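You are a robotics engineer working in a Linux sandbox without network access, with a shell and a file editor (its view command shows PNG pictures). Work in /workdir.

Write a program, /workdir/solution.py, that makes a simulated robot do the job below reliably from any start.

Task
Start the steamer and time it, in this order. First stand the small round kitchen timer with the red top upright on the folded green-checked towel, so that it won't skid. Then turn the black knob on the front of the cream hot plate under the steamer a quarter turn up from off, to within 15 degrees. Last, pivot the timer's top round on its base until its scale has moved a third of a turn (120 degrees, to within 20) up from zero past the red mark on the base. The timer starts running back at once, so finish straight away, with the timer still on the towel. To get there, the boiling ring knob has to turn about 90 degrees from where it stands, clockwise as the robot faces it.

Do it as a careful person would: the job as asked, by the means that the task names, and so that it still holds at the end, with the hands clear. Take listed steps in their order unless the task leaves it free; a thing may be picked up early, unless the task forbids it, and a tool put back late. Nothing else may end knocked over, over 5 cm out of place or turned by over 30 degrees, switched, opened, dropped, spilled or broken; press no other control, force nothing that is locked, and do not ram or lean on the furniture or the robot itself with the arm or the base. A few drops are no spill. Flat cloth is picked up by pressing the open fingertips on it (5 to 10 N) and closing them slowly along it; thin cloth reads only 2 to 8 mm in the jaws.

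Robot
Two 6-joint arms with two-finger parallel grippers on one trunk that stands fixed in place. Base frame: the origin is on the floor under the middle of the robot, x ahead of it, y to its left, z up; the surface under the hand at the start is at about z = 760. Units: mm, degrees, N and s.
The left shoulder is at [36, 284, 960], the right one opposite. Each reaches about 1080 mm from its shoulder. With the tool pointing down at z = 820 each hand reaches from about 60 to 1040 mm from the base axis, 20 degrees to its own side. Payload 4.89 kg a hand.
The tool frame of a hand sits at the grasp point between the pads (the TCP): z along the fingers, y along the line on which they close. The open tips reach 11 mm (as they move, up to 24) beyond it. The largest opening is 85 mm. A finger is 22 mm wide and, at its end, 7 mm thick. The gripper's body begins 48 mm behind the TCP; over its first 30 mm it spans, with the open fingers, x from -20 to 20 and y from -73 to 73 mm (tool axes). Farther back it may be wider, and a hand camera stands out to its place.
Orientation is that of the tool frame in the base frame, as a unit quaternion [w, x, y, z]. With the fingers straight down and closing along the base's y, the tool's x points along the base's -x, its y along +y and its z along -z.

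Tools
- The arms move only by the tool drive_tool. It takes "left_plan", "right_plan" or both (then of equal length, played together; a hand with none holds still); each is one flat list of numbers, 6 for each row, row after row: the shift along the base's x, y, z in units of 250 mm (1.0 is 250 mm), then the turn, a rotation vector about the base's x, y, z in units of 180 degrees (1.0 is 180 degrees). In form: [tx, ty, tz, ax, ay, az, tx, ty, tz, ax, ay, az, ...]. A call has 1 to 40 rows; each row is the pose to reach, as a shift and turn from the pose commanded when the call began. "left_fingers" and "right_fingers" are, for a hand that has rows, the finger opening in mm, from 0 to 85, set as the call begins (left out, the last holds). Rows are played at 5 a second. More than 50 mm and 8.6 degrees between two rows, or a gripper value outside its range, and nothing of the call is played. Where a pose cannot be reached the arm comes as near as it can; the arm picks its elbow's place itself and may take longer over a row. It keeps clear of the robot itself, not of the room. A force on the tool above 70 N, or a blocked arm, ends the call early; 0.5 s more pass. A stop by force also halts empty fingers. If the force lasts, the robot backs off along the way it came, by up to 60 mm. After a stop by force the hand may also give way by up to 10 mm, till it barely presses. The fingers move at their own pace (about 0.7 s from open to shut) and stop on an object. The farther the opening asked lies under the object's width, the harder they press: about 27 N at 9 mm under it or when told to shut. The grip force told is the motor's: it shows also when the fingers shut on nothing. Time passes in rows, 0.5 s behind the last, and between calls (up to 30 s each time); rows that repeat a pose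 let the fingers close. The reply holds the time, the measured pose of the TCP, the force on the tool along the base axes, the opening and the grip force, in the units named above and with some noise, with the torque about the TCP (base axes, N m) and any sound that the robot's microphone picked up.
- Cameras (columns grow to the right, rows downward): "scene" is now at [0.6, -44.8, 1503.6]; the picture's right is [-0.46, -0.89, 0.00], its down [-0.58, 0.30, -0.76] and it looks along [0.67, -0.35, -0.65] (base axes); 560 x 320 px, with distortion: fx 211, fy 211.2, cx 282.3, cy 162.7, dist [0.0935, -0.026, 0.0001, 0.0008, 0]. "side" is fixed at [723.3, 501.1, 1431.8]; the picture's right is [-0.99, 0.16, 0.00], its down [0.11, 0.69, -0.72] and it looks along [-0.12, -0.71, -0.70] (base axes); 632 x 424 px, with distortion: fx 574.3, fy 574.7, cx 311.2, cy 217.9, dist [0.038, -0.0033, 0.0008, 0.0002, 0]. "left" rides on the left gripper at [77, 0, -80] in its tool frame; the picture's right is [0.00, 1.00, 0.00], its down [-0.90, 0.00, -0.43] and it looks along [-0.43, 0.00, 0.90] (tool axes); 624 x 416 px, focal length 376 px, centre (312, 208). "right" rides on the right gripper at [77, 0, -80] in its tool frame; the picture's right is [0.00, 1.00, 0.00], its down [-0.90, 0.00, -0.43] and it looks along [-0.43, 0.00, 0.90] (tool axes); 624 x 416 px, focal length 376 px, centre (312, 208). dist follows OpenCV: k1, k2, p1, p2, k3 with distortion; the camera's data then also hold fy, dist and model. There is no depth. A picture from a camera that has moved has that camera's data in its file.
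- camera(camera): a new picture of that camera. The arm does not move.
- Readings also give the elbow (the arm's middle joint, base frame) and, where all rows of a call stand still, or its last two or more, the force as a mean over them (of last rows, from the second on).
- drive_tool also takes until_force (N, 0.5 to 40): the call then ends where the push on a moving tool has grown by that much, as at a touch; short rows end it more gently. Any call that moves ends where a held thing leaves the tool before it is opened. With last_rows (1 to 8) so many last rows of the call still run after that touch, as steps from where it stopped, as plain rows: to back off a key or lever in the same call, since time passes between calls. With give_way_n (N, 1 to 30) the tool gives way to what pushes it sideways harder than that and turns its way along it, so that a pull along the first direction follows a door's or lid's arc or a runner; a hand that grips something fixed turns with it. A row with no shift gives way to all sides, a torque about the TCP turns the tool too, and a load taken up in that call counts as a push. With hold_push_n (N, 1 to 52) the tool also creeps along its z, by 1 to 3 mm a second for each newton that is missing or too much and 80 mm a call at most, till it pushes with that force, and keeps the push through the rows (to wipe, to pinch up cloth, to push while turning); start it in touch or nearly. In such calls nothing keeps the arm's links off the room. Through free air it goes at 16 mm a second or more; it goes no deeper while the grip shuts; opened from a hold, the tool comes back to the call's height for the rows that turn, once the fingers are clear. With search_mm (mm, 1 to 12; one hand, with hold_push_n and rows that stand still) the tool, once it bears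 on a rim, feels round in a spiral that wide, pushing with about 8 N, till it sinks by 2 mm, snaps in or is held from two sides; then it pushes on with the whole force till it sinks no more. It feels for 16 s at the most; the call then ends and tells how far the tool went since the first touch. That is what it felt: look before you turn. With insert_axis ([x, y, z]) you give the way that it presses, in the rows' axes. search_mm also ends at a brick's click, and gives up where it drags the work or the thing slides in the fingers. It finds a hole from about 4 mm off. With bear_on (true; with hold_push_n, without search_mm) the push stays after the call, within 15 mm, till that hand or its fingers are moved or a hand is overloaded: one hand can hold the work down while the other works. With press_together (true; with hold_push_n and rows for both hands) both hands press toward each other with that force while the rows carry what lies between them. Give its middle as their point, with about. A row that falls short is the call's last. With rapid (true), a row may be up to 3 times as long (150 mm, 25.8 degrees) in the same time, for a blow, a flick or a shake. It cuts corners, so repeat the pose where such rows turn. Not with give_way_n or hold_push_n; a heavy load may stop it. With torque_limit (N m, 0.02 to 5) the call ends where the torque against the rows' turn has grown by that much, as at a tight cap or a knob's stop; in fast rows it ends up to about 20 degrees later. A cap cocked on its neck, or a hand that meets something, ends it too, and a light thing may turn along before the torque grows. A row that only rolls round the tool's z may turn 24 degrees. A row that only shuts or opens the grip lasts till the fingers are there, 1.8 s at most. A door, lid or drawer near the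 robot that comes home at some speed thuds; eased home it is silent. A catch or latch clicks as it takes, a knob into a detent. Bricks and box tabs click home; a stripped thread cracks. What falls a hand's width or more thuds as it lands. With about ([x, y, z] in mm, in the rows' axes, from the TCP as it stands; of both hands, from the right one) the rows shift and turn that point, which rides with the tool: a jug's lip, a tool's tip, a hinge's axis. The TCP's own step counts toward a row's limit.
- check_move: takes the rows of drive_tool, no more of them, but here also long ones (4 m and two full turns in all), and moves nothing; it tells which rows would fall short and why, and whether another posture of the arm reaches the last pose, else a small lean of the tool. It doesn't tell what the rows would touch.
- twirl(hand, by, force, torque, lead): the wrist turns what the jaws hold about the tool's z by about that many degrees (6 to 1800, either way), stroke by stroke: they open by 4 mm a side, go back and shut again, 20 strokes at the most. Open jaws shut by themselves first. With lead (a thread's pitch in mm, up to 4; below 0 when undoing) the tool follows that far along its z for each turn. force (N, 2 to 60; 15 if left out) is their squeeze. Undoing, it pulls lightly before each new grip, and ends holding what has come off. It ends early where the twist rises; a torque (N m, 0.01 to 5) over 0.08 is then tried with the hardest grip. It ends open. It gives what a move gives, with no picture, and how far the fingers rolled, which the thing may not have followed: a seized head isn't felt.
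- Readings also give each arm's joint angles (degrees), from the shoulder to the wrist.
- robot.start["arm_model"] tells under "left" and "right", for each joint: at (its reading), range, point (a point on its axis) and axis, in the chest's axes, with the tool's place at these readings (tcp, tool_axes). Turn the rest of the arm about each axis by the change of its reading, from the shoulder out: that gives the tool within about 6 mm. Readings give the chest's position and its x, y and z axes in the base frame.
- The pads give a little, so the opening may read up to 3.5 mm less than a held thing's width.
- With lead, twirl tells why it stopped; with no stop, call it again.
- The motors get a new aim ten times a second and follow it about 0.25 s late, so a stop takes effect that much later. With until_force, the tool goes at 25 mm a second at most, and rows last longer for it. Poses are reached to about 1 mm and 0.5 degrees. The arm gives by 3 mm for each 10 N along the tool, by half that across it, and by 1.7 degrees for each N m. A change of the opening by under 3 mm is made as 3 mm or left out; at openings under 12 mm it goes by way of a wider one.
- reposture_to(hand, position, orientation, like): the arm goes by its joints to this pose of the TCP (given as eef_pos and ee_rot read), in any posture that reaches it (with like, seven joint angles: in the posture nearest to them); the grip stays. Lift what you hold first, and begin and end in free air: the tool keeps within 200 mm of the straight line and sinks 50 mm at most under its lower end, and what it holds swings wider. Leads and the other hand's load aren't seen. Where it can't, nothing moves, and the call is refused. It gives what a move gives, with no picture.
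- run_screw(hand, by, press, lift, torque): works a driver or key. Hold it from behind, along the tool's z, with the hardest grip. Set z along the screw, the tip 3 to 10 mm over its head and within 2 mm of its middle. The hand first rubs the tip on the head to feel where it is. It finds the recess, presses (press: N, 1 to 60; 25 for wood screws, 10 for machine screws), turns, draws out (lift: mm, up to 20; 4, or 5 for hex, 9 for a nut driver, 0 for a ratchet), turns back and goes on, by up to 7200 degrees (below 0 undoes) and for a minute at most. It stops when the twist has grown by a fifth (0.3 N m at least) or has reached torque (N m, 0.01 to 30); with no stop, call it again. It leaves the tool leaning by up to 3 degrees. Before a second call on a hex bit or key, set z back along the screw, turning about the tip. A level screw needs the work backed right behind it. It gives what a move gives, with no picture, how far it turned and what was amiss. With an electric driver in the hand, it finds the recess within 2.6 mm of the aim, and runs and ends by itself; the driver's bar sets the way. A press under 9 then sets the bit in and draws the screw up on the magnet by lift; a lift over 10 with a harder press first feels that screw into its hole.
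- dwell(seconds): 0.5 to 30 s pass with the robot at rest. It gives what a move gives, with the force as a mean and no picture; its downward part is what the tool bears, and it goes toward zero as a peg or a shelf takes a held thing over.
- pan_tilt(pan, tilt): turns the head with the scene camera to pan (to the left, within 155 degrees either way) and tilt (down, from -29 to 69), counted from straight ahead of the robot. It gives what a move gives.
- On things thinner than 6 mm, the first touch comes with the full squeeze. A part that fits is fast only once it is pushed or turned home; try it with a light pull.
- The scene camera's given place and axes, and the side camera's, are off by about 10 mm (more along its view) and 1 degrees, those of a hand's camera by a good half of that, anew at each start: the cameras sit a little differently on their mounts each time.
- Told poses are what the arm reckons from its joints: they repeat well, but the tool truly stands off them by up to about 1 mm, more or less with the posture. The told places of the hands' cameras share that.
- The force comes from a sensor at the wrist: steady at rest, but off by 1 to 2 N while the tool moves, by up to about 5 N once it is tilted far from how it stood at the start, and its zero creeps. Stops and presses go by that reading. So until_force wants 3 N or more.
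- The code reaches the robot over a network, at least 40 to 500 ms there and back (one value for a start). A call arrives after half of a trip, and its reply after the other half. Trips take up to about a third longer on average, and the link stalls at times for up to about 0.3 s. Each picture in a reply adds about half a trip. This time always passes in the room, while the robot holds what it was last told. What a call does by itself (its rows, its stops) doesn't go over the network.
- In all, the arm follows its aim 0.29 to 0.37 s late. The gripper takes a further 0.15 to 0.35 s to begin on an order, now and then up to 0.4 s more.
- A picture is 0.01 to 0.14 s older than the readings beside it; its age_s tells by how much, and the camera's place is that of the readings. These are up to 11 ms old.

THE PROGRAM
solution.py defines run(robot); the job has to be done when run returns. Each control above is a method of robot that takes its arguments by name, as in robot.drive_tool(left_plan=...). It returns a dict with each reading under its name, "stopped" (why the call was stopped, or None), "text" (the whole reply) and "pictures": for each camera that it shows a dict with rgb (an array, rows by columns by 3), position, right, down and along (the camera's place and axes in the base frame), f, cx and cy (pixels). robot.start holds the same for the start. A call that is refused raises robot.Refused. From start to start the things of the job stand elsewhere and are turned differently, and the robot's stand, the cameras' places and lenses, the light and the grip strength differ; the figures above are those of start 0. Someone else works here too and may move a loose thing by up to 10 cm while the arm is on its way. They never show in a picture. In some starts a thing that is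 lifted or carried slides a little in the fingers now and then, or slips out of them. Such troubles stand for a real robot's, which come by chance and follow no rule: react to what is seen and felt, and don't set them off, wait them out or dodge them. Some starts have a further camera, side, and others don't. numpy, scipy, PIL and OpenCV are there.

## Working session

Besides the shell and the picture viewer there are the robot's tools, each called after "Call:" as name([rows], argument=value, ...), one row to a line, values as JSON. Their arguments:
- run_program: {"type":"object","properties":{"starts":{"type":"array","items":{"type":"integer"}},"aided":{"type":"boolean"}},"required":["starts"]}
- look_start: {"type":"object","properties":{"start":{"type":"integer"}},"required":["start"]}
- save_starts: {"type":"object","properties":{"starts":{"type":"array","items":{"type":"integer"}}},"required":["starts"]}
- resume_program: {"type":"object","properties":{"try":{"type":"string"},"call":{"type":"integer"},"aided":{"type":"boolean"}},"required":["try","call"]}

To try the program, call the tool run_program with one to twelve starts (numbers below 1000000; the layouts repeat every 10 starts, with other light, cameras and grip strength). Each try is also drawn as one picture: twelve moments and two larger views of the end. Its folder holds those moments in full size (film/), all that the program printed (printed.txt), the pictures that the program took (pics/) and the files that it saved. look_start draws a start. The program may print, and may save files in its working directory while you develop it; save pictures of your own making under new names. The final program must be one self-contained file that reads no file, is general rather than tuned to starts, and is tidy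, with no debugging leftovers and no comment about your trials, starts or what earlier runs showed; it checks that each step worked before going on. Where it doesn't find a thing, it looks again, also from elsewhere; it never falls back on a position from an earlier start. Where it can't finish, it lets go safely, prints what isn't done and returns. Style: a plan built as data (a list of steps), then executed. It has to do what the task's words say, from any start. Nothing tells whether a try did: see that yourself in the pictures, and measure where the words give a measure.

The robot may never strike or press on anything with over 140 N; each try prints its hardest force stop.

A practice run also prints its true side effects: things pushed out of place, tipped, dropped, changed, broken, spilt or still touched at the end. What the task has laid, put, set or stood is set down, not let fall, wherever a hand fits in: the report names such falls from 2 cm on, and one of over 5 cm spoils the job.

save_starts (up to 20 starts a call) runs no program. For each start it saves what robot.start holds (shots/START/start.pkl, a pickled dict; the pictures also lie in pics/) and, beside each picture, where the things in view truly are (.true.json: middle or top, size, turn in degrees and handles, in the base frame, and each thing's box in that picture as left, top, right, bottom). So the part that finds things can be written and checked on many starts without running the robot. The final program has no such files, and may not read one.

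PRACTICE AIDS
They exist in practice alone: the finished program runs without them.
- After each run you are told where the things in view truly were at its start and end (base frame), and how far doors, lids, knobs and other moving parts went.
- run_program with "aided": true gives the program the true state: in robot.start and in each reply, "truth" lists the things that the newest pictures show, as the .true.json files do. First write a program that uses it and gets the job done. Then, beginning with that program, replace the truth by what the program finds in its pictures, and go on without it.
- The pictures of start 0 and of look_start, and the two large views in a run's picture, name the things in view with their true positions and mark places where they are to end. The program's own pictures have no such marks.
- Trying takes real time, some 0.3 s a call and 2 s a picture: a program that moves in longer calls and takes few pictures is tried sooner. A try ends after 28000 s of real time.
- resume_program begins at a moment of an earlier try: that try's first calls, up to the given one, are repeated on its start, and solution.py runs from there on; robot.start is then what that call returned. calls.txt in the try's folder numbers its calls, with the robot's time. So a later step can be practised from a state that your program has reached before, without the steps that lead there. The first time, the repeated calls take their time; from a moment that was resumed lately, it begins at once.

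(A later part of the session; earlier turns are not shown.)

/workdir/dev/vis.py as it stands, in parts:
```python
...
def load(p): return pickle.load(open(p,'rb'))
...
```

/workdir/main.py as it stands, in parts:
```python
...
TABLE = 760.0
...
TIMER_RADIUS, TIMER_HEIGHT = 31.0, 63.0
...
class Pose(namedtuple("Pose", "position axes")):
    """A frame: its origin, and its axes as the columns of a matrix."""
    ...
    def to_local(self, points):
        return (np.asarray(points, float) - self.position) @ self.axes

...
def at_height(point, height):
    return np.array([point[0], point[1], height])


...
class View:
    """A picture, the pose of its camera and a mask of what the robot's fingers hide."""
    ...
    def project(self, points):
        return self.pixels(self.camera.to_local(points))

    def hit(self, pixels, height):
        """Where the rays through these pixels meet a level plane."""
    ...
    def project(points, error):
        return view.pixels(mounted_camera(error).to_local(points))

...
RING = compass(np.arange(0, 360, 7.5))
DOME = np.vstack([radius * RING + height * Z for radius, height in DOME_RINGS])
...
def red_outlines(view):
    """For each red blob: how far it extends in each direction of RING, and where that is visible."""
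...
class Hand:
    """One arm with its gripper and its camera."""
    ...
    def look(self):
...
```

```bash
cd /workdir && sed -n 480,1100p main.py
```

```text
                    for pose in path[first:first + 40]]
            if self.play(rows, **options):
                return False
        return True

    def play(self, rows, **options):
        plan = {f"{self.name}_plan": np.ravel(rows).astype(float).tolist()}
        return self.job.call("drive_tool", **plan, **options)["stopped"]

    def move(self, *poses, step=45.0):
        """Move through free air."""
        if not self.drive(poses, step) or np.linalg.norm(self.pose.position - poses[-1].position) > 8:
            raise Trouble(f"the {self.name} hand was held up on its way")

    def spin(self, degrees, step=20.0, **options):
        """Roll a hand that points down, anticlockwise from above."""
        count = int(abs(degrees) / step) + 1
        parts = np.minimum(np.arange(1, count + 2), count) / count
        axis = -self.pose.axes[:, 2] if self.pose.axes[2, 2] > -0.999 else Z
        return not self.play([np.r_[0, 0, 0, axis * degrees * part / 180] for part in parts], **options)

    def fingers(self, opening):
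        self.play([np.zeros(6)], **{f"{self.name}_fingers": opening})

    def let_go(self, opening=OPEN):
        for _ in range(3):
            if self.reading("width") > opening - 3:
                return
            self.fingers(opening)
        raise Trouble(f"the {self.name} fingers do not open")

    def look(self):
        picture = self.job.call("camera", camera=self.name)["pictures"][self.name]
        told = View(picture).camera
        axes = told.axes @ CAMERA_AXES.T
        tool, mount = Pose(told.position - axes @ CAMERA_PLACE, axes), mounted_camera(self.mount_error)
        view = View(picture, Pose(tool.to_world(mount.position), axes @ mount.axes))
        inner = self.reading("width") / 2 - 1
        tip = 25 - 13 * (inner / 42) ** 2
        for side in (-1, 1):
            pad = product((-12, 12), (side * inner, side * (inner + 15)), (tip, -40))
            knuckle = product((-20, 20), (side * inner, side * 75), (tip - 36, -55))
            view.hide(tool.to_world(list(pad)))
            view.hide(tool.to_world(list(knuckle)))
        return view

    def parking(self, flipped):
        if flipped:
            return Pose(np.array([600.0, self.side * 500, TABLE + 290]), tool_level(0, 20))
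        return Pose(np.array([480.0, self.side * 500, TABLE + 290]), tool_down())

    def set_wrist(self, flipped):
        """At the parking place, turn the wrist over or back."""
        if flipped != self.flipped:
            goal = self.parking(flipped)
            like = [-25, 0, 0, 110, 0, -90, 0] if flipped else [-25, -10, 0, 115, 105, 90, -25]
            quaternion = np.roll(Rotation.from_matrix(goal.axes).as_quat(), 1)
            self.job.call("reposture_to", hand=self.name, position=goal.position.tolist(),
                          orientation=quaternion.tolist(), like=like)
        if flipped != self.flipped:
            raise Trouble(f"the {self.name} wrist did not turn over")


class Job:
    """What is known of the things, and the actions and checks that the plan is made of."""

    def __init__(self, robot):
        self.robot, self.state = robot, dict(robot.start)
        self.left, self.right = self.hands = Hand(self, "left"), Hand(self, "right")
        self.worker = self.left
        self.plate = self.timer = self.towel = None
        self.clutter = np.empty((0, 3))
        self.knob_angle = None
        self.dial = None                # last reading: angle, azimuth of the mark, time

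    def call(self, control, **arguments):
        reply = getattr(self.robot, control)(**arguments)
        self.state.update(reply)
        return reply

    # ---- getting about

    def room(self, hand, poses, flipped=False, opening=OPEN, timer=None):
        """Least clearance of hand and wrist from the table, the steamer and a standing timer."""
        spheres = [hand.spheres(pose, flipped, opening) for pose in poses]
        if any(each is None for each in spheres):
            return -np.inf
        middles, radii = (np.concatenate(part) for part in zip(*spheres))
        distances = [middles[:, 2] - TABLE]
        if self.plate is not None:
            distances.append(steamer_distance(middles, self.plate))
        if timer is not None:
            distances.append(cylinder_distance(middles, timer, TIMER_RADIUS, TIMER_HEIGHT - 3))
        return (np.min(distances, axis=0) - radii).min()

    def travel(self, hand, goal, carrying=False):
        """Go to goal by the shortest of a fan of routes that keeps clear of things."""
        start = hand.pose
        halfway = between(start, [goal], 20)
        halfway = halfway[(len(halfway) - 1) // 2]
        aside = compass(azimuth(goal.position - start.position) + 90)
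        routes = []
        for bend in (0, -50, 50, -100, 100, -170, 170):
            route = [halfway.shifted(bend * aside), goal]
            path = between(start, route, 25)
            room = self.room(hand, path, hand.flipped)
            points = np.array([pose.position for pose in path])
            if self.plate is not None:
                room = min(room, steamer_distance(points, self.plate).min() - 40)
            under = level_distance(self.clutter[:, None], points).min(1) < 42 if carrying else []
            routes.append((abs(bend) + 10 * max(25 - room, 0) + 2 * np.sum(under), room, bend, route))
        _, room, _, route = min(routes)
        if room < 0:
            raise Trouble(f"the {hand.name} hand has no free way")
        if carrying:
            return route
        hand.move(*route, step=40)

    def park(self, hand):
        goal = hand.parking(hand.flipped)
        if np.linalg.norm(hand.pose.position - goal.position) > 10:
            if hand.pose.position[2] < TABLE + 170:
                hand.move(hand.pose.back(60).shifted(60 * Z))
            if abs(hand.roll) > 100 and not hand.flipped:
                hand.spin(-hand.roll)
            self.travel(hand, goal)

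    def engage(self, hand, flipped=False):
        """Get the other hand out of the way and this one's wrist into the wanted posture."""
        self.park(self.right if hand is self.left else self.left)
        if hand.flipped != flipped:
            self.park(hand)
            hand.set_wrist(flipped)

    def back_off(self):
        """Set down what is held, let go and withdraw both hands."""
        for hand in self.hands:
            if hand.pose.position[2] > TABLE + 170:
                continue
            if hand.flipped:
                hand.let_go(30)
            elif hand.holds(2 * TIMER_RADIUS):
                if hand.reading("wrist_force")[2] < 2:
                    hand.drive([hand.pose.shifted(-70 * Z)], until_force=4)
                hand.let_go()
            hand.drive([hand.pose.back(50)], step=15)
        for hand in self.hands:
            if hand.pose.position[2] < TABLE + 170:
                hand.move(hand.pose.back(40).shifted(80 * Z))
            if abs(hand.roll) > 100 and not hand.flipped:
                hand.spin(-hand.roll)
            hand.let_go()

    # ---- choosing grips

    def grips(self, hand, point, tilt, backs):
        """(cost, pose) of each way to bring the TCP to point with this tilt, from so far back."""
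        for yaw in range(-90, 91, 15):
            pose = Pose(point, tool_down(hand.bearing(point) + yaw, tilt))
            room = self.room(hand, [pose.back(distance) for distance in backs])
            if room > 5:
                yield abs(yaw) / 60 + abs(tilt) / 12 + max(35 - room, 0) / 4, pose

    def best_grip(self, point, backs, extra=lambda hand, tilt, pose: 0):
        """Engage the hand that gets to point best, and return its pose there and its tilt."""
        options = [(cost + 6 * (hand is not self.worker) + extra(hand, tilt, pose), hand, tilt, pose)
                   for hand in self.hands for tilt in (0, 15, 30, 45)
                   for cost, pose in self.grips(hand, point, tilt, backs)]
        options = [option for option in options if option[0] < np.inf]
        if not options:
            raise Trouble("neither hand can get there")
        _, self.worker, tilt, pose = min(options, key=lambda option: option[0])
        self.engage(self.worker)
        return pose, tilt

    def knob_grip(self, slant, bar_angle):
        axes = self.plate.axes @ tool_level(*slant, bar_angle)
        return Pose(self.plate.to_world(-BAR_MIDDLE * X), axes).back(20)

    def best_slant(self, timer):
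        """Cost, clearance and (yaw, dip) of the best way to reach the knob past the timer."""
        options = []
        for slant in product((0, 10, 20, -10, -20), (18, 22, 26)):
            poses = [self.knob_grip(slant, angle).back(distance)
                     for angle, distance in product((0, 45, 90), (0, 25, 50))]
            room = self.room(self.right, poses, True, 30, timer)
            options.append((np.hypot(*slant) / 3 + max(25 - room, 0), room, slant))
        return min(options)

    def spot_on_towel(self):
        """The towel's middle, or a spot near it if the timer would bar the way to the knob."""
        middle = at_height(self.towel, TABLE + TOWEL_THICKNESS)
        if self.best_slant(middle)[1] > 15:
            return middle
        spots = [middle] + [middle + radius * way for radius in (15, 30) for way in RING[::6]]
        return min(spots, key=lambda spot: self.best_slant(spot)[0] + 0.3 * level_distance(spot, middle))

    # ---- looking

    def calibrate(self, hand):
        """Fit the camera's mounting to the fingers, seen against more and more backgrounds."""
        pictures = self.robot.start["pictures"]
        brightest = View(pictures[hand.name]).bright if hand.name in pictures else 0
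        home = hand.parking(False)
        self.engage(hand)
        for shift in ((0, 0, 0), (-40, -120, -40), (-90, -220, 0), (0, -300, -60)):
            self.travel(hand, home.shifted(np.array(shift) * (1, hand.side, 1)))
            view = hand.look()
            brightest = np.maximum(brightest, view.bright)
            hand.mount_error, share = fit_camera_mount(view, brightest, hand.reading("width"))
            if share > 0.85:
                return
        raise Trouble(f"the {hand.name} camera does not show the fingers clearly")

    def leads(self, last, finder):
        """Places worth a close look: where a thing last was, where the head sees it, all over."""
        if last is not None:
            yield last
        for hand in self.hands:
            self.park(hand)
        for pan in (0, 25, -25):
            pictures = self.call("pan_tilt", pan=pan, tilt=44).get("pictures") or {}
            if "scene" not in pictures:
                pictures = self.call("camera", camera="scene")["pictures"]
            spot = finder(View(pictures["scene"]))
            if spot is not None:
                yield spot
        for x, y in product((560, 760, 960), (100, 350, -150, -400)):
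            yield np.array([x, y, TABLE])

    def search(self, name, last, finder):
        """Hover over lead after lead till the hand camera shows the thing near its middle."""
        for spot in self.leads(last, finder):
            for _ in range(3):
                try:
                    pose, _ = self.best_grip(at_height(spot, TABLE + CARRY_GRIP), [200])
                except Trouble:
                    break
                self.travel(self.worker, pose.back(200))
                view = self.worker.look()
                aimed, spot = spot, finder(view)
                if spot is None:
                    break
                if level_distance(spot, aimed) < 60:
                    return spot, view
        raise Trouble(f"the {name} is nowhere to be seen")

    def locate_towel(self):
        last, self.towel = self.towel, None
        self.towel, _ = self.search("towel", last, find_towel)

    def locate_timer(self):
        """Measure the timer from above, with the towel and the clutter round it."""
        last, self.timer = self.timer, None
        self.timer, view = self.search("timer", last, lambda view: find_timer(view, self.plate))
        view.hide(timer_hull(self.timer))
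        self.clutter = find_clutter(view)
        self.clutter = self.clutter[level_distance(self.clutter, self.towel) > 0.75 * TOWEL_SIDE]
        return view

    def timer_in_fingers(self, height):
        """The timer's foot if the hand camera shows it between the fingers, and the view."""
        view = self.worker.look()
        expected = self.worker.pose.position - height * Z
        foot = find_timer(view, self.plate, expected[2])
        return (foot if foot is not None and level_distance(foot, expected) < 20 else None), view

    def straddle_timer(self, axes, height):
        """Bring the open fingers down round the timer, looking again just before and after."""
        hand = self.worker
        for _ in range(3):
            hover = Pose(self.timer + (CARRY_GRIP + 5) * Z, axes).back(80)
            hand.move(hover)
            foot = find_timer(hand.look(), self.plate, self.timer[2])
            if foot is None or level_distance(foot, self.timer) > 15:
                self.timer = self.timer if foot is None else foot
                raise Trouble("the timer is no longer where it was")
            settled, self.timer = np.linalg.norm(foot - self.timer) < 4, foot
            if settled:
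                break
        grip = Pose(self.timer + height * Z, axes)
        if not hand.drive([grip.back(110 - height), grip], step=20, until_force=5):
            raise Trouble("the fingers met something beside the timer")
        foot, view = self.timer_in_fingers(height)
        if foot is None or level_distance(foot, self.timer) > 6:
            raise Trouble("the timer is not between the fingers")
        return view

    # ---- step: look round

    def survey(self):
        for hand in self.hands:
            hand.let_go()
            self.calibrate(hand)
        self.engage(self.right, flipped=True)
        for y, yaw in ((-250, 0), (-200, 25), (-400, -10), (0, 10)):
            self.travel(self.right, Pose(np.array([600.0, y, TABLE + 250]), tool_level(yaw, 12)))
            self.plate = find_plate(self.right.look())
            if self.plate is not None:
                return

    def plate_is_found(self):
        return self.plate is not None

    # ---- step: the timer onto the towel

    def stand_timer(self):
        self.locate_towel()
        self.locate_timer()
        goal = self.spot_on_towel() + CARRY_GRIP * Z
        landing = {(hand, tilt): min((cost for cost, _ in self.grips(hand, goal, tilt, (0, 90))), default=np.inf)
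                   for hand in self.hands for tilt in (0, 15, 30, 45)}

        def extra(hand, tilt, pose):
            across = np.abs((self.clutter - self.timer) @ pose.axes[:, 1])
            along = np.abs((self.clutter - self.timer) @ np.cross(pose.axes[:, 1], Z))
            return landing[hand, tilt] + np.sum((across < 95) & (along < 20)) / 10

        grip, tilt = self.best_grip(self.timer + CARRY_GRIP * Z, (0, 90, 200), extra)
        hand = self.worker
        self.travel(hand, grip.back(130))
        self.straddle_timer(grip.axes, CARRY_GRIP)
        hand.fingers(0)
        if not hand.holds(2 * TIMER_RADIUS):
            raise Trouble("the fingers did not close on the timer")
        self.carry_to_towel(tilt)
        self.set_timer_down()

    def carry_to_towel(self, tilt):
        """Carry the timer low, watching that it stays in the fingers and the towel in its place."""
        hand = self.worker
        level, hang = max(self.timer[2], TABLE + CARRY_LIFT), CARRY_GRIP
        route = [Pose(at_height(hand.pose.position, level + hang), hand.pose.axes)]
        for _ in range(12):
            arrived = hand.drive(route, step=20)
            self.timer = hand.pose.position - hang * Z
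            foot, view = self.timer_in_fingers(hang)
            if foot is None or not hand.holds(2 * TIMER_RADIUS):
                raise Trouble("the timer slipped out of the fingers")
            if not arrived:
                raise Trouble("the timer met something on its way")
            self.timer, hang = foot, hand.pose.position[2] - foot[2]
            spot = self.spot_on_towel()
            if level_distance(foot, spot) < 8:
                view.hide(timer_hull(foot))
                towel = find_towel(view, self.towel)
                if towel is not None and level_distance(towel, self.towel) < 15:
                    return
                self.towel = towel if towel is not None else self.towel_from_head()
                spot = self.spot_on_towel()
            goal = at_height(spot + hand.pose.position - foot, level + hang)
            landings = list(self.grips(hand, goal, tilt, (-20, 0, 90)))
            if not landings:
                raise Trouble("the hand cannot get to the towel")
            route = self.travel(hand, min(landings, key=lambda landing: landing[0])[1], carrying=True)
            if foot[2] < level - 4:
                route = [hand.pose.shifted((level - foot[2]) * Z)]
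            elif level_distance(foot, spot) > 170:
                route = route[:1]
        raise Trouble("the towel could not be found under the timer")

    def towel_from_head(self):
        towel = find_towel(View(self.call("camera", camera="scene")["pictures"]["scene"]))
        if towel is None:
            raise Trouble("the towel is no longer where it was")
        return towel

    def set_timer_down(self):
        hand = self.worker
        drop = self.timer[2] - TABLE + 6
        hand.drive([hand.pose.shifted(-drop * Z)], until_force=4)
        if hand.holds(2 * TIMER_RADIUS):
            hand.let_go()
        hand.move(hand.pose.back(75), step=25)
        hand.let_go()

    def timer_is_on_towel(self):
        view = self.locate_timer()
        towel = find_towel(view, self.towel)
        if towel is None:
            return False
        self.towel = towel
        return (level_distance(self.timer, towel) < TOWEL_SIDE / 2 - TIMER_RADIUS - 4
                and abs(self.timer[2] - TABLE - TOWEL_THICKNESS) < 9)

    # ---- step: the knob

    def measure_plate(self):
        """Measure the hot plate afresh, from a place above and before its knob."""
        for offset in ((-150, 0, 105), (-200, -40, 130), (-240, 40, 170)):
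            self.travel(self.right, Pose(self.plate.to_world(offset), self.plate.axes @ tool_level(0, 15)))
            plate = find_plate(self.right.look())
            if plate is not None:
                near, self.plate = level_distance(plate.position, self.plate.position) < 25, plate
                if near:
                    return
        raise Trouble("the hot plate's panel could not be measured")

    def turn_knob(self):
        hand = self.right
        self.engage(hand, flipped=True)
        self.measure_plate()
        _, room, slant = self.best_slant(self.timer)
        if room < 3:
            raise Trouble("there is no room to reach the knob")
        before = self.knob_grip(slant, 0).back(45)
        hand.fingers(30)
        hand.move(before.shifted(60 * Z), before, step=25)
        for _ in range(4):
            self.knob_angle = read_knob(hand.look(), self.plate)
            if self.knob_angle is None or self.knob_is_set():
                break
            self.twist_knob(slant, self.knob_angle)
            self.knob_angle = None
            hand.move(before, step=25)
        hand.move(before.shifted(90 * Z), step=30)
        hand.let_go()

    def twist_knob(self, slant, angle):
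        """Take the knob by its bar, roll it from angle to the goal, let go and draw back."""
        hand = self.right
        grip = self.knob_grip(slant, angle)
        hand.move(grip.back(45), step=25)
        if not hand.drive([grip], step=10, until_force=5):
            if (grip.position - hand.pose.position) @ grip.axes[:, 2] > 5:
                raise Trouble("the fingers met something before the knob")
            hand.move(hand.pose.back(3))
        hand.fingers(BAR_THICKNESS - 1)
        if not hand.holds(BAR_THICKNESS + 3):
            raise Trouble("the fingers did not close on the knob")
        held = hand.pose.position
        hand.drive([Pose(held, self.knob_grip(slant, step).axes)
                    for step in np.linspace(angle, KNOB_GOAL, 16)[1:]], torque_limit=1.5)
        hand.let_go(30)
        hand.move(hand.pose.back(45), step=15)

    def knob_is_set(self):
        return self.knob_angle is not None and abs(self.knob_angle - KNOB_GOAL) < 8

    # ---- step: the dial

    def wind_timer(self):
        self.park(self.right)
        if not self.timer_is_on_towel():
            self.stand_timer()
            if not self.timer_is_on_towel():
                raise Trouble("the timer is not on the towel")
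        grip, _ = self.best_grip(self.timer + DIAL_GRIP * Z, (0, 90), lambda hand, tilt, pose: np.inf if tilt else 0)
        hand = self.worker
        self.travel(hand, grip.back(110))
        view = self.straddle_timer(grip.axes, DIAL_GRIP)
        rolls = self.free_rolls(hand)
        for stroke in range(5):
            self.read_dial(view, rolls)
            if self.dial_is_set(6):
                break
            view = self.twist_dial(rolls, press=8 + 4 * stroke)
        hand.let_go()
        hand.move(hand.pose.back(130))

    def free_rolls(self, hand):
        """The least and the greatest roll to which the hand can spin where it is."""
        limits = []
        for way in (-1, 1):
            roll = hand.roll
            while way * roll < ROLL_LIMIT and self.room(
                    hand, [Pose(hand.pose.position, turn(Z, roll + 5 * way - hand.roll) @ hand.pose.axes)]) > 10:
                roll += 5 * way
            limits.append(roll)
        return np.clip(limits, -ROLL_LIMIT, ROLL_LIMIT)

    def read_dial(self, view, rolls):
        """Read the scale at the red mark, spinning the open hand round till the mark shows."""
        hand = self.worker
        tries = sorted(np.linspace(*rolls, 6), key=lambda roll: (roll > hand.roll, abs(roll - hand.roll)))
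        if self.dial is not None:
            tries.insert(0, self.roll_facing(self.dial.mark, rolls))
        for roll in [None] + tries:
            if roll is not None:
                hand.let_go()
                hand.spin(roll - hand.roll)
                view = hand.look()
            foot = find_timer(view, self.plate, self.timer[2])
            if foot is None or level_distance(foot, hand.pose.position) > 7:
                raise Trouble("the timer is not between the fingers")
            mark, numeral = read_scale(view, foot)
            if mark is not None:
                expected = 0 if self.dial is None else self.dial_angle() + wrap(mark - self.dial.mark)
                angle = expected + wrap(mark - numeral - expected, 60)
                self.dial = Dial(angle, mark, self.state["t"])
                return
        raise Trouble("the red mark on the timer is not to be seen")

    def roll_facing(self, mark, rolls):
        """The roll within rolls that brings the camera nearest to this azimuth."""
        now = azimuth(self.worker.pose.axes[:, 0]) - self.worker.roll
        return min(np.linspace(*rolls, 100), key=lambda roll: abs(wrap(now + roll - mark)))

    def twist_dial(self, rolls, press):
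        """Turn the top towards the goal, pressing the base onto the towel; keep hold of it."""
        hand = self.worker
        low, high = rolls
        need = DIAL_GOAL + RUN_BACK * LEAVING_TIME - self.dial_angle()
        if not (hand.holds(2 * TIMER_RADIUS) and low <= hand.roll - need <= high):
            hand.let_go()
            start = np.clip(self.roll_facing(self.dial.mark, rolls) + need, low, high)
            hand.spin(start - hand.roll)
            hand.fingers(0)
            if not hand.holds(2 * TIMER_RADIUS):
                raise Trouble("the fingers did not close on the timer's top")
        angle, start = self.dial_angle(), hand.roll
        need = DIAL_GOAL + RUN_BACK * LEAVING_TIME - angle
        hand.play(np.zeros((4, 6)), hold_push_n=press)
        hand.spin(np.clip(start - need, low, high) - start, step=8, hold_push_n=press)
        self.dial = Dial(angle + start - hand.roll, self.dial.mark, self.state["t"])
        return hand.look()

    def dial_angle(self):
        return max(self.dial.angle - RUN_BACK * (self.state["t"] - self.dial.time), 0)

    def dial_is_set(self, lead):
        return self.dial is not None and abs(self.dial_angle() - DIAL_GOAL - lead) < 9

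    def timer_is_wound(self):
        view = self.worker.look()
        foot = find_timer(view, self.plate, self.timer[2])
        if foot is None:
            return False
        view.hide(timer_hull(foot))
        towel = find_towel(view, self.towel)
        on_towel = towel is not None and level_distance(foot, towel) < TOWEL_SIDE / 2 - TIMER_RADIUS + 5
        return on_towel and self.dial is not None and abs(self.dial_angle() - DIAL_GOAL) < 15


Dial = namedtuple("Dial", "angle mark time")
Step = namedtuple("Step", "aim action check tries")

PLAN = [
    Step("find the hot plate", Job.survey, Job.plate_is_found, 2),
    Step("stand the timer upright on the towel", Job.stand_timer, Job.timer_is_on_towel, 7),
    Step("turn the knob a quarter turn up from off", Job.turn_knob, Job.knob_is_set, 3),
    Step("wind the timer a third of a turn", Job.wind_timer, Job.timer_is_wound, 4),
]


def attempt(job, step):
    """Do a step and check it; after any trouble, let go and withdraw."""
    try:
        step.action(job)
        if step.check(job):
            return True
        reason = "the check failed"
    except (Trouble, job.robot.Refused) as trouble:
        reason = trouble
    print(f"Trying to {step.aim}: {reason}.")
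    try:
        job.back_off()
    except (Trouble, job.robot.Refused) as trouble:
        print(f"Backing off: {trouble}.")
    return False


def run(robot):
    job = Job(robot)
    for number, step in enumerate(PLAN):
        if not any(attempt(job, step) for _ in range(step.tries)):
            print("Not done: " + "; ".join(left.aim for left in PLAN[number:]) + ".")
            return
    print("The timer stands on the towel and runs, and the hot plate is on.")
```

```bash
cd /workdir && ls runs/009_start0/pics | head -40; head -50 runs/009_start0/calls.txt | cut -c1-160; cat pm.py mont.py; head -40 runs/009_start5/trace.txt
```

```text
000_left.json
000_left.png
000_right.json
000_right.png
000_scene.json
000_scene.png
000_side.json
000_side.png
004_left.json
004_left.png
006_right.json
006_right.png
010_right.json
010_right.png
014_scene.json
014_scene.png
016_scene.json
016_scene.png
018_left.json
018_left.png
023_scene.json
023_scene.png
025_scene.json
025_scene.png
027_scene.json
027_scene.png
029_left.json
029_left.png
032_left.json
032_left.png
035_left.json
035_left.png
038_left.json
038_left.png
042_left.json
042_left.png
050_left.json
050_left.png
053_left.json
053_left.png
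1 2.7 s drive_tool
2 5.6 s drive_tool
3 6.0 s camera
4 8.4 s drive_tool
5 8.8 s camera
6 13.6 s reposture_to
7 16.2 s drive_tool
8 16.7 s camera
9 19.9 s drive_tool
10 21.6 s pan_tilt
11 22.1 s camera
12 24.2 s pan_tilt
13 24.6 s camera
14 29.6 s drive_tool
15 30.0 s camera
16 34.9 s drive_tool
17 36.6 s pan_tilt
18 37.1 s camera
19 39.0 s pan_tilt
20 39.5 s camera
21 41.7 s pan_tilt
22 42.1 s camera
23 45.9 s drive_tool
24 46.3 s camera
25 48.7 s drive_tool
26 49.1 s camera
27 51.9 s drive_tool
28 53.3 s drive_tool
29 53.7 s camera
30 58.6 s drive_tool
31 59.0 s camera
32 61.7 s drive_tool
33 63.4 s drive_tool
34 63.8 s camera
35 66.8 s drive_tool
36 68.4 s drive_tool
37 70.5 s drive_tool
38 72.3 s drive_tool
39 74.8 s drive_tool
40 75.2 s camera
41 78.2 s drive_tool
42 78.6 s camera
43 81.3 s drive_tool
44 82.7 s drive_tool
45 83.2 s camera
46 88.1 s drive_tool
47 88.5 s camera
48 91.2 s drive_tool
49 92.9 s drive_tool
50 93.3 s camera
import sys,cv2
from mont import mont
d=sys.argv[1]; cols=int(sys.argv[2]); sc=float(sys.argv[3])
import glob
ims=[]
for n in sys.argv[4:]:
    f=glob.glob(f'{d}/pics/{n}*.png')[0]; ims.append(cv2.resize(cv2.imread(f)[:,:,::-1],None,fx=sc,fy=sc,interpolation=cv2.INTER_AREA))
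mont(ims,cols,'m.png')
import pickle,cv2,numpy as np,sys
def mont(ims,cols,path):
    h=max(i.shape[0] for i in ims);w=max(i.shape[1] for i in ims)
    rows=(len(ims)+cols-1)//cols
    M=np.zeros((rows*h,cols*w,3),np.uint8)
    for k,i in enumerate(ims):
        M[k//cols*h:k//cols*h+i.shape[0],k%cols*w:k%cols*w+i.shape[1]]=i
    cv2.imwrite(path,M[:,:,::-1])
if __name__=='__main__':
    D=[pickle.load(open(f'shots/{s}/start.pkl','rb')) for s in range(10)]
    mont([d['pictures']['scene']['rgb'] for d in D],3,'m_scene.png')
    mont([d['pictures'][c]['rgb'] for d in D[1:5] for c in('left','right')],2,'m_hand.png')
[3 5s] fit_camera_mount left (array([ 0.6, -1.1,  0.5,  0.4, -0.4, -0.2]), 1.0)
[5 8s] fit_camera_mount right (array([ 2.9, -4.4,  4.2, -0. , -0.1,  0.1]), 0.93)
[8 16s] find_plate right ('[ 980.2 -161.8  802.9] err [ 1.2 -1.8 -2.1]', -0.1)
[11 20s] find_towel scene None
[13 23s] find_towel scene [694.  60. 760.] err [26.  0.  0.]
[13 23s] best_grip ('left', 0, -19)
[15 27s] find_towel left [670.  64. 760.] err [2. 4. 0.]
[18 33s] find_timer scene [1027.   137.4  749.6] err [ 48.  -10.6 -10.4] tilt 0
[18 33s] best_grip ('left', 30, -9)
[20 38s] find_timer left [979.6 148.6 755.8] err [ 0.6  0.6 -4.2] tilt 0
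[20 38s] best_grip ('left', 15, -8)
[23 42s] find_timer left [979.2 148.6 758. ] err [ 0.2  0.6 -2. ] tilt 0
[25 47s] find_timer left None tilt 0
[27 52s] best_grip ('left', 0, -19)
[29 54s] find_towel left [666.  60. 760.] err [-2.  0.  0.]
[29 54s] best_grip ('left', 15, -8)
[31 58s] find_timer left [979.9 148.5 754.9] err [ 0.9  0.5 -5.1] tilt 0
[31 58s] best_grip ('left', 15, -8)
[34 62s] find_timer left [978.9 148.7 757.7] err [-0.1  0.7 -2.3] tilt 0
[36 67s] find_timer left None tilt 0
[38 71s] best_grip ('left', 0, -20)
[40 74s] find_towel left [666.  60. 760.] err [-2.  0.  0.]
[40 74s] best_grip ('left', 15, -8)
[42 77s] find_timer left [979.8 148.4 754.7] err [ 0.8  0.4 -5.3] tilt 0
[42 77s] best_grip ('left', 15, -8)
[45 81s] find_timer left [979.1 148.5 757.8] err [ 0.1  0.5 -2.2] tilt 0
[47 86s] find_timer left None tilt 0
[49 90s] best_grip ('left', 0, -20)
[51 93s] find_towel left [666.  60. 760.] err [-2.  0.  0.]
[51 93s] best_grip ('left', 15, -8)
[53 97s] find_timer left [979.7 148.5 755. ] err [ 0.7  0.5 -5. ] tilt 0
[53 97s] best_grip ('left', 15, -8)
[56 101s] find_timer left [979.  148.5 757.8] err [ 0.   0.5 -2.2] tilt 0
[58 106s] find_timer left None tilt 0
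[60 110s] best_grip ('left', 0, -20)
[62 112s] find_towel left [666.  60. 760.] err [-2.  0.  0.]
[62 112s] best_grip ('left', 15, -8)
[64 116s] find_timer left [979.8 148.4 755. ] err [ 0.8  0.4 -5. ] tilt 0
[64 116s] best_grip ('left', 15, -8)
[67 120s] find_timer left [979.3 148.4 757.8] err [ 0.3  0.4 -2.2] tilt 0
```

```bash
cd /workdir && python3 pm.py runs/009_start0 3 0.8 014 016 023 025 027 029 035 038 042 && cp m.png m2.png; ls runs/009_start5/pics | grep png | head -20
```

```text
000_left.png
000_right.png
000_scene.png
000_side.png
004_left.png
006_right.png
010_right.png
014_scene.png
016_scene.png
018_left.png
022_scene.png
024_left.png
028_left.png
031_left.png
036_left.png
038_left.png
042_left.png
045_left.png
050_left.png
052_left.png
```

View /workdir/m2.png

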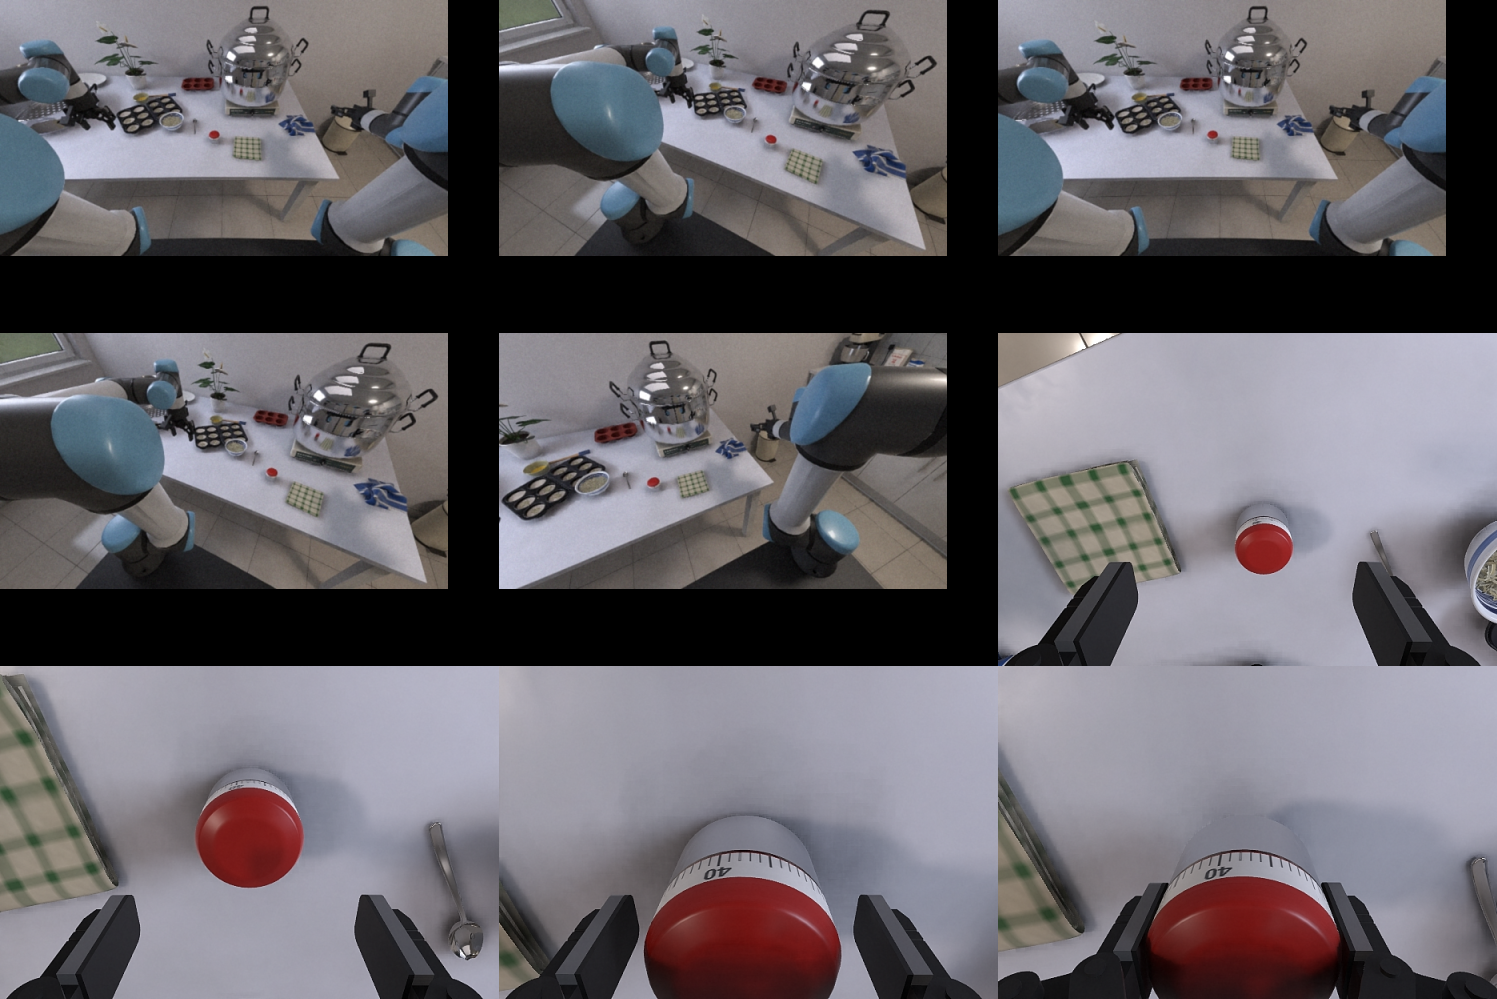

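```bash
cd /workdir && cat > dev/off.py <<'EOF'
import sys,glob,pickle,json,os,re
sys.path.insert(0,'/workdir')
import numpy as np, cv2
import main as M
from main import *
np.set_printoptions(precision=1, suppress=True, linewidth=200)
class FakeJob:
    def __init__(s,d,pic): s.state=dict(d['state']); s.pic=pic; s.state['arm_model']={n:{'point':[[0,0,0]]} for n in('left','right')}
    def call(s,c,camera): return {'pictures':{camera:s.pic}}
def shots(run):
    """yield (call no, cam, view, data)"""
    pk=sorted(glob.glob(run+'/c[0-9]*.pkl')); pn=[p for p in sorted(glob.glob(run+'/pics/*.png')) if not os.path.basename(p).startswith('000')]
    assert len(pk)==len(pn),(run,len(pk),len(pn))
    for a,b in zip(pk,pn):
        yield Shot(a,b)
class Shot:
    def __init__(s,a,b):
        s.n=int(os.path.basename(a)[1:-4]); s.cam=os.path.basename(b)[4:-4]; s.png=b; s.d=pickle.load(open(a,'rb'))
        s.truth=s.d['truth']; s.plate=None if s.d['plate'] is None else Pose(*s.d['plate']); s.state=s.d['state']
    def view(s):
        pic=dict(s.d['pic'],rgb=cv2.imread(s.png)[:,:,::-1].copy())
        if s.cam in('left','right'):
            h=Hand(FakeJob(s.d,pic),s.cam); h.mount_error=s.d['err'][s.cam]; s.hand=h; return h.look()
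        return View(pic)
    def foot(s):
        t=s.truth.get('kitchen timer'); return t and np.array(t['centre'])-17*Z
def shot(run,n): return [s for s in shots(run) if s.n==n][0]
EOF
cat > t.py <<'EOF'
from dev.off import *
for run,ns in(('runs/009_start0',(11,18,20,22,31,34)),('runs/009_start5',(18,25))):
  for n in ns:
    s=shot(run,n); v=s.view(); print(run,n,s.cam,s.foot())
    level=TABLE+8
    for middle,extents,visible in red_outlines(v):
        guess = at_height(v.hit(middle, level + 57), level)
        radius = TIMER_RADIUS * v.focal[0] / v.camera.to_local(guess + 57 * Z)[2]
        def misses(foot): return ((v.project(foot + DOME) @ RING[:, :2].T).max(0) - extents)[visible]
        if visible.mean()<.1: continue
        foot = least_squares(lambda trial: np.r_[misses(trial), (trial[2] - level) / 5], guess,loss="soft_l1").x
        print('  ',middle,visible.mean(),guess,foot,radius,misses(foot).round(1))
EOF
python3 t.py
```

```text
runs/009_start0 11 scene [665.  81. 760.]
   [267.5 167.9] 1.0 [674.   65.2 768. ] [715.3  69.4 732.1] 6.9142247414274935 [1.1 0.9 0.7 0.6 0.5 0.5 0.5 0.4 0.4 0.4 0.4 0.4 0.5 0.4 0.5 0.6 0.7 0.8 0.9 0.7 0.6 0.6 0.6 0.6 0.7 0.6 0.5 0.5 0.6 0.7 0.8 0.6 0.5 0.5 0.5 0.6 0.8 0.6 0.5 0.6 0.6 0.7 0.8 0.7 0.6 0.6 0.7 0.9]
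   [247.2 104.5] 1.0 [1240.7  220.6  768. ] [ 330.7   57.2 1270.6] 4.83105656256942 [ 0.1 -0.2 -0.4 -0.6 -0.6 -0.6 -0.3 -0.2  0.1  0.5  1.3  2.6  3.9  2.5  1.6  1.   0.7  0.3 -0.  -0.4 -0.6 -0.8 -0.8 -0.7 -0.6 -0.7 -0.6 -0.5 -0.5 -0.5 -0.3  0.   0.6  1.4  2.5  3.8  4.5  3.3  2.
  1.1  0.4 -0.1 -0.4 -0.7 -1.  -1.  -0.6 -0.3]
runs/009_start0 18 scene [665.  81. 760.]
   [267.9 167.9] 1.0 [674.3  65.2 768. ] [718.3  69.4 729.2] 6.911786814315261 [1.  0.8 0.7 0.7 0.6 0.5 0.4 0.4 0.4 0.5 0.4 0.3 0.4 0.4 0.5 0.6 0.7 0.7 0.9 0.8 0.8 0.8 0.8 0.7 0.8 0.7 0.6 0.6 0.6 0.5 0.5 0.5 0.5 0.5 0.5 0.6 0.9 0.6 0.5 0.6 0.6 0.7 0.8 0.7 0.7 0.7 0.8 0.9]
   [247.8 104.5] 1.0 [1240.5  219.9  768. ] [ 331.2   57.3 1270.2] 4.830285601649031 [ 0.2 -0.1 -0.4 -0.5 -0.6 -0.5 -0.2 -0.2  0.1  0.7  1.4  2.6  3.9  2.5  1.7  1.2  0.9  0.3 -0.1 -0.5 -0.7 -0.9 -0.9 -0.8 -0.7 -0.8 -0.7 -0.7 -0.6 -0.4 -0.   0.2  0.8  1.5  2.4  3.6  4.5  3.2  2.
  1.1  0.4 -0.1 -0.4 -0.8 -1.2 -1.3 -0.9 -0.4]
runs/009_start0 20 scene [665.  81. 760.]
   [339.9 173.7] 1.0 [676.8  79.4 768. ] [720.9  82.5 729.7] 7.104341640247696 [0.8 0.8 0.8 0.8 0.8 0.6 0.5 0.4 0.3 0.2 0.2 0.3 0.5 0.3 0.2 0.3 0.4 0.6 0.8 0.8 0.9 0.9 0.8 0.8 0.8 0.7 0.7 0.7 0.7 0.5 0.4 0.4 0.5 0.6 0.5 0.3 0.3 0.3 0.5 0.5 0.6 0.6 0.8 0.7 0.6 0.7 0.7 0.7]
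   [338.5 105.9] 1.0 [1247.   231.2  768. ] [ 322.2   90.4 1272.5] 4.884339617107649 [-0.9 -0.5 -0.1 -0.1 -0.2 -0.3 -0.3 -0.4 -0.2  0.1  0.2  0.8  1.9  3.   2.8  1.9  1.2  0.7  0.5  0.  -0.3 -0.5 -0.6 -0.6 -0.5 -0.7 -0.8 -0.8 -0.7 -0.6 -0.5 -0.4 -0.1  0.3  0.9  1.8  3.1  4.5  4.1
  2.9  1.8  0.9  0.3 -0.2 -0.5 -0.8 -1.1 -1.2]
runs/009_start0 22 scene [665.  81. 760.]
   [192.4 186. ] 1.0 [664.2  52.3 768. ] [718.7  59.  718.6] 7.499639592534412 [0.8 0.6 0.5 0.4 0.3 0.3 0.4 0.2 0.1 0.1 0.1 0.4 0.8 0.7 0.7 0.8 0.8 0.7 0.7 0.6 0.5 0.5 0.5 0.5 0.6 0.4 0.4 0.4 0.4 0.4 0.6 0.4 0.4 0.4 0.4 0.4 0.5 0.5 0.5 0.7 0.8 0.7 0.9 0.8 0.7 0.7 0.7 0.7]
   [145.3 124.2] 1.0 [1221.4  210.3  768. ] [ 314.2   22.5 1273.5] 5.509094925371368 [-0.1 -0.3 -0.4 -0.3 -0.1  0.1  0.4  0.6  1.2  2.2  3.8  3.3  2.2  1.6  0.8  0.2 -0.2 -0.7 -0.9 -1.1 -1.1 -1.1 -1.  -0.7 -0.2 -0.2 -0.2  0.   0.2  0.3  0.7  1.3  2.3  3.6  5.   4.5  2.9  1.4  0.4
 -0.3 -0.8 -1.2 -1.5 -1.1 -0.7 -0.3 -0.2 -0.2]
runs/009_start0 31 left [665.  81. 760.]
   [303.3 348. ] 0.7708333333333334 [645.3  87.8 768. ] [664.7  81.1 759.1] 155.9685911705932 [-3.1 -2.6 -0.7  0.1  1.7  4.6  8.5 12.2  7.5  4.2  2.   0.3 -2.9 -4.  -3.4 -2.6 -2.  -1.5 -0.6 -0.3 -0.   0.2  0.5  0.8  1.   1.1  1.   1.   1.   0.8  0.5  0.4 -0.3 -0.9 -1.3 -1.9 -2.8]
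runs/009_start0 34 left [665.  81. 794.]
   [312.7 349.7] 0.20833333333333334 [679.8  77.9 768. ] [664.6  81.2 794.2] 96.25520678066695 [-0.2 -0.1  0.1  0.   0.2  0.1  0.1  0.1 -0.2 -0.2]
runs/009_start5 18 scene [979. 148. 760.]
   [259.5 128.7] 1.0 [992.5 132.9 768. ] [1027.3  137.4  749.5] 5.2751118672109785 [1.3 1.2 1.1 1.  0.9 0.8 0.8 0.7 0.7 0.6 0.4 0.4 0.6 0.6 0.7 0.8 0.9 0.9 1.  1.  1.  1.  1.1 1.2 1.3 1.1 0.9 0.9 0.9 0.9 0.9 0.8 0.7 0.7 0.7 0.8 1.  0.8 0.8 0.9 0.9 1.  1.1 1.  1.  1.  1.1 1.2]
   [251.2  99. ] 1.0 [1356.7  220.2  768. ] [ 358.7   57.3 1272.1] 4.31511039604011 [ 0.  -0.2 -0.4 -0.5 -0.5 -0.4 -0.2 -0.   0.2  0.5  1.   1.9  2.9  2.2  1.4  1.   0.7  0.4  0.  -0.3 -0.6 -0.8 -0.9 -0.9 -0.8 -0.9 -0.7 -0.6 -0.5 -0.3 -0.   0.2  0.6  1.3  2.   3.1  4.6  3.   1.9
  1.1  0.4 -0.1 -0.5 -0.8 -1.  -1.  -0.7 -0.3]
runs/009_start5 25 left [979. 148. 760.]
   [318.3 369.4] 0.9166666666666666 [938.9 154.5 768. ] [981.6 148.3 755.7] 206.52473183856094 [-5.  -5.3 -3.1 -1.8 -0.4  1.6  4.1  8.2 12.2 36.4 30.2 25.3 18.  12.3  7.6  4.5  1.9 -0.3 -3.6 -7.2 -7.2 -6.7 -6.2 -5.1 -4.3 -2.8 -1.   0.2  1.7  3.2  4.6  5.4  6.5  6.   5.6  4.7  3.6  2.4  1.3
 -0.3 -1.7 -2.6 -3.8 -4.5]
   [311.8 259.2] 1.0 [914.6 157.2 768. ] [2233.1  -51.4 -432.3] 286.07804587405235 [3.3 3.3 3.2 3.2 3.2 3.2 3.1 3.1 3.2 3.2 3.3 3.2 3.3 3.2 3.2 3.2 3.1 3.1 3.1 3.1 3.2 3.2 3.2 3.3 3.3 3.2 3.  2.9 2.8 2.5 2.3 2.1 2.  1.9 1.9 1.8 1.9 1.8 1.9 1.9 2.  2.1 2.3 2.5 2.7 2.9 3.  3.2]
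```

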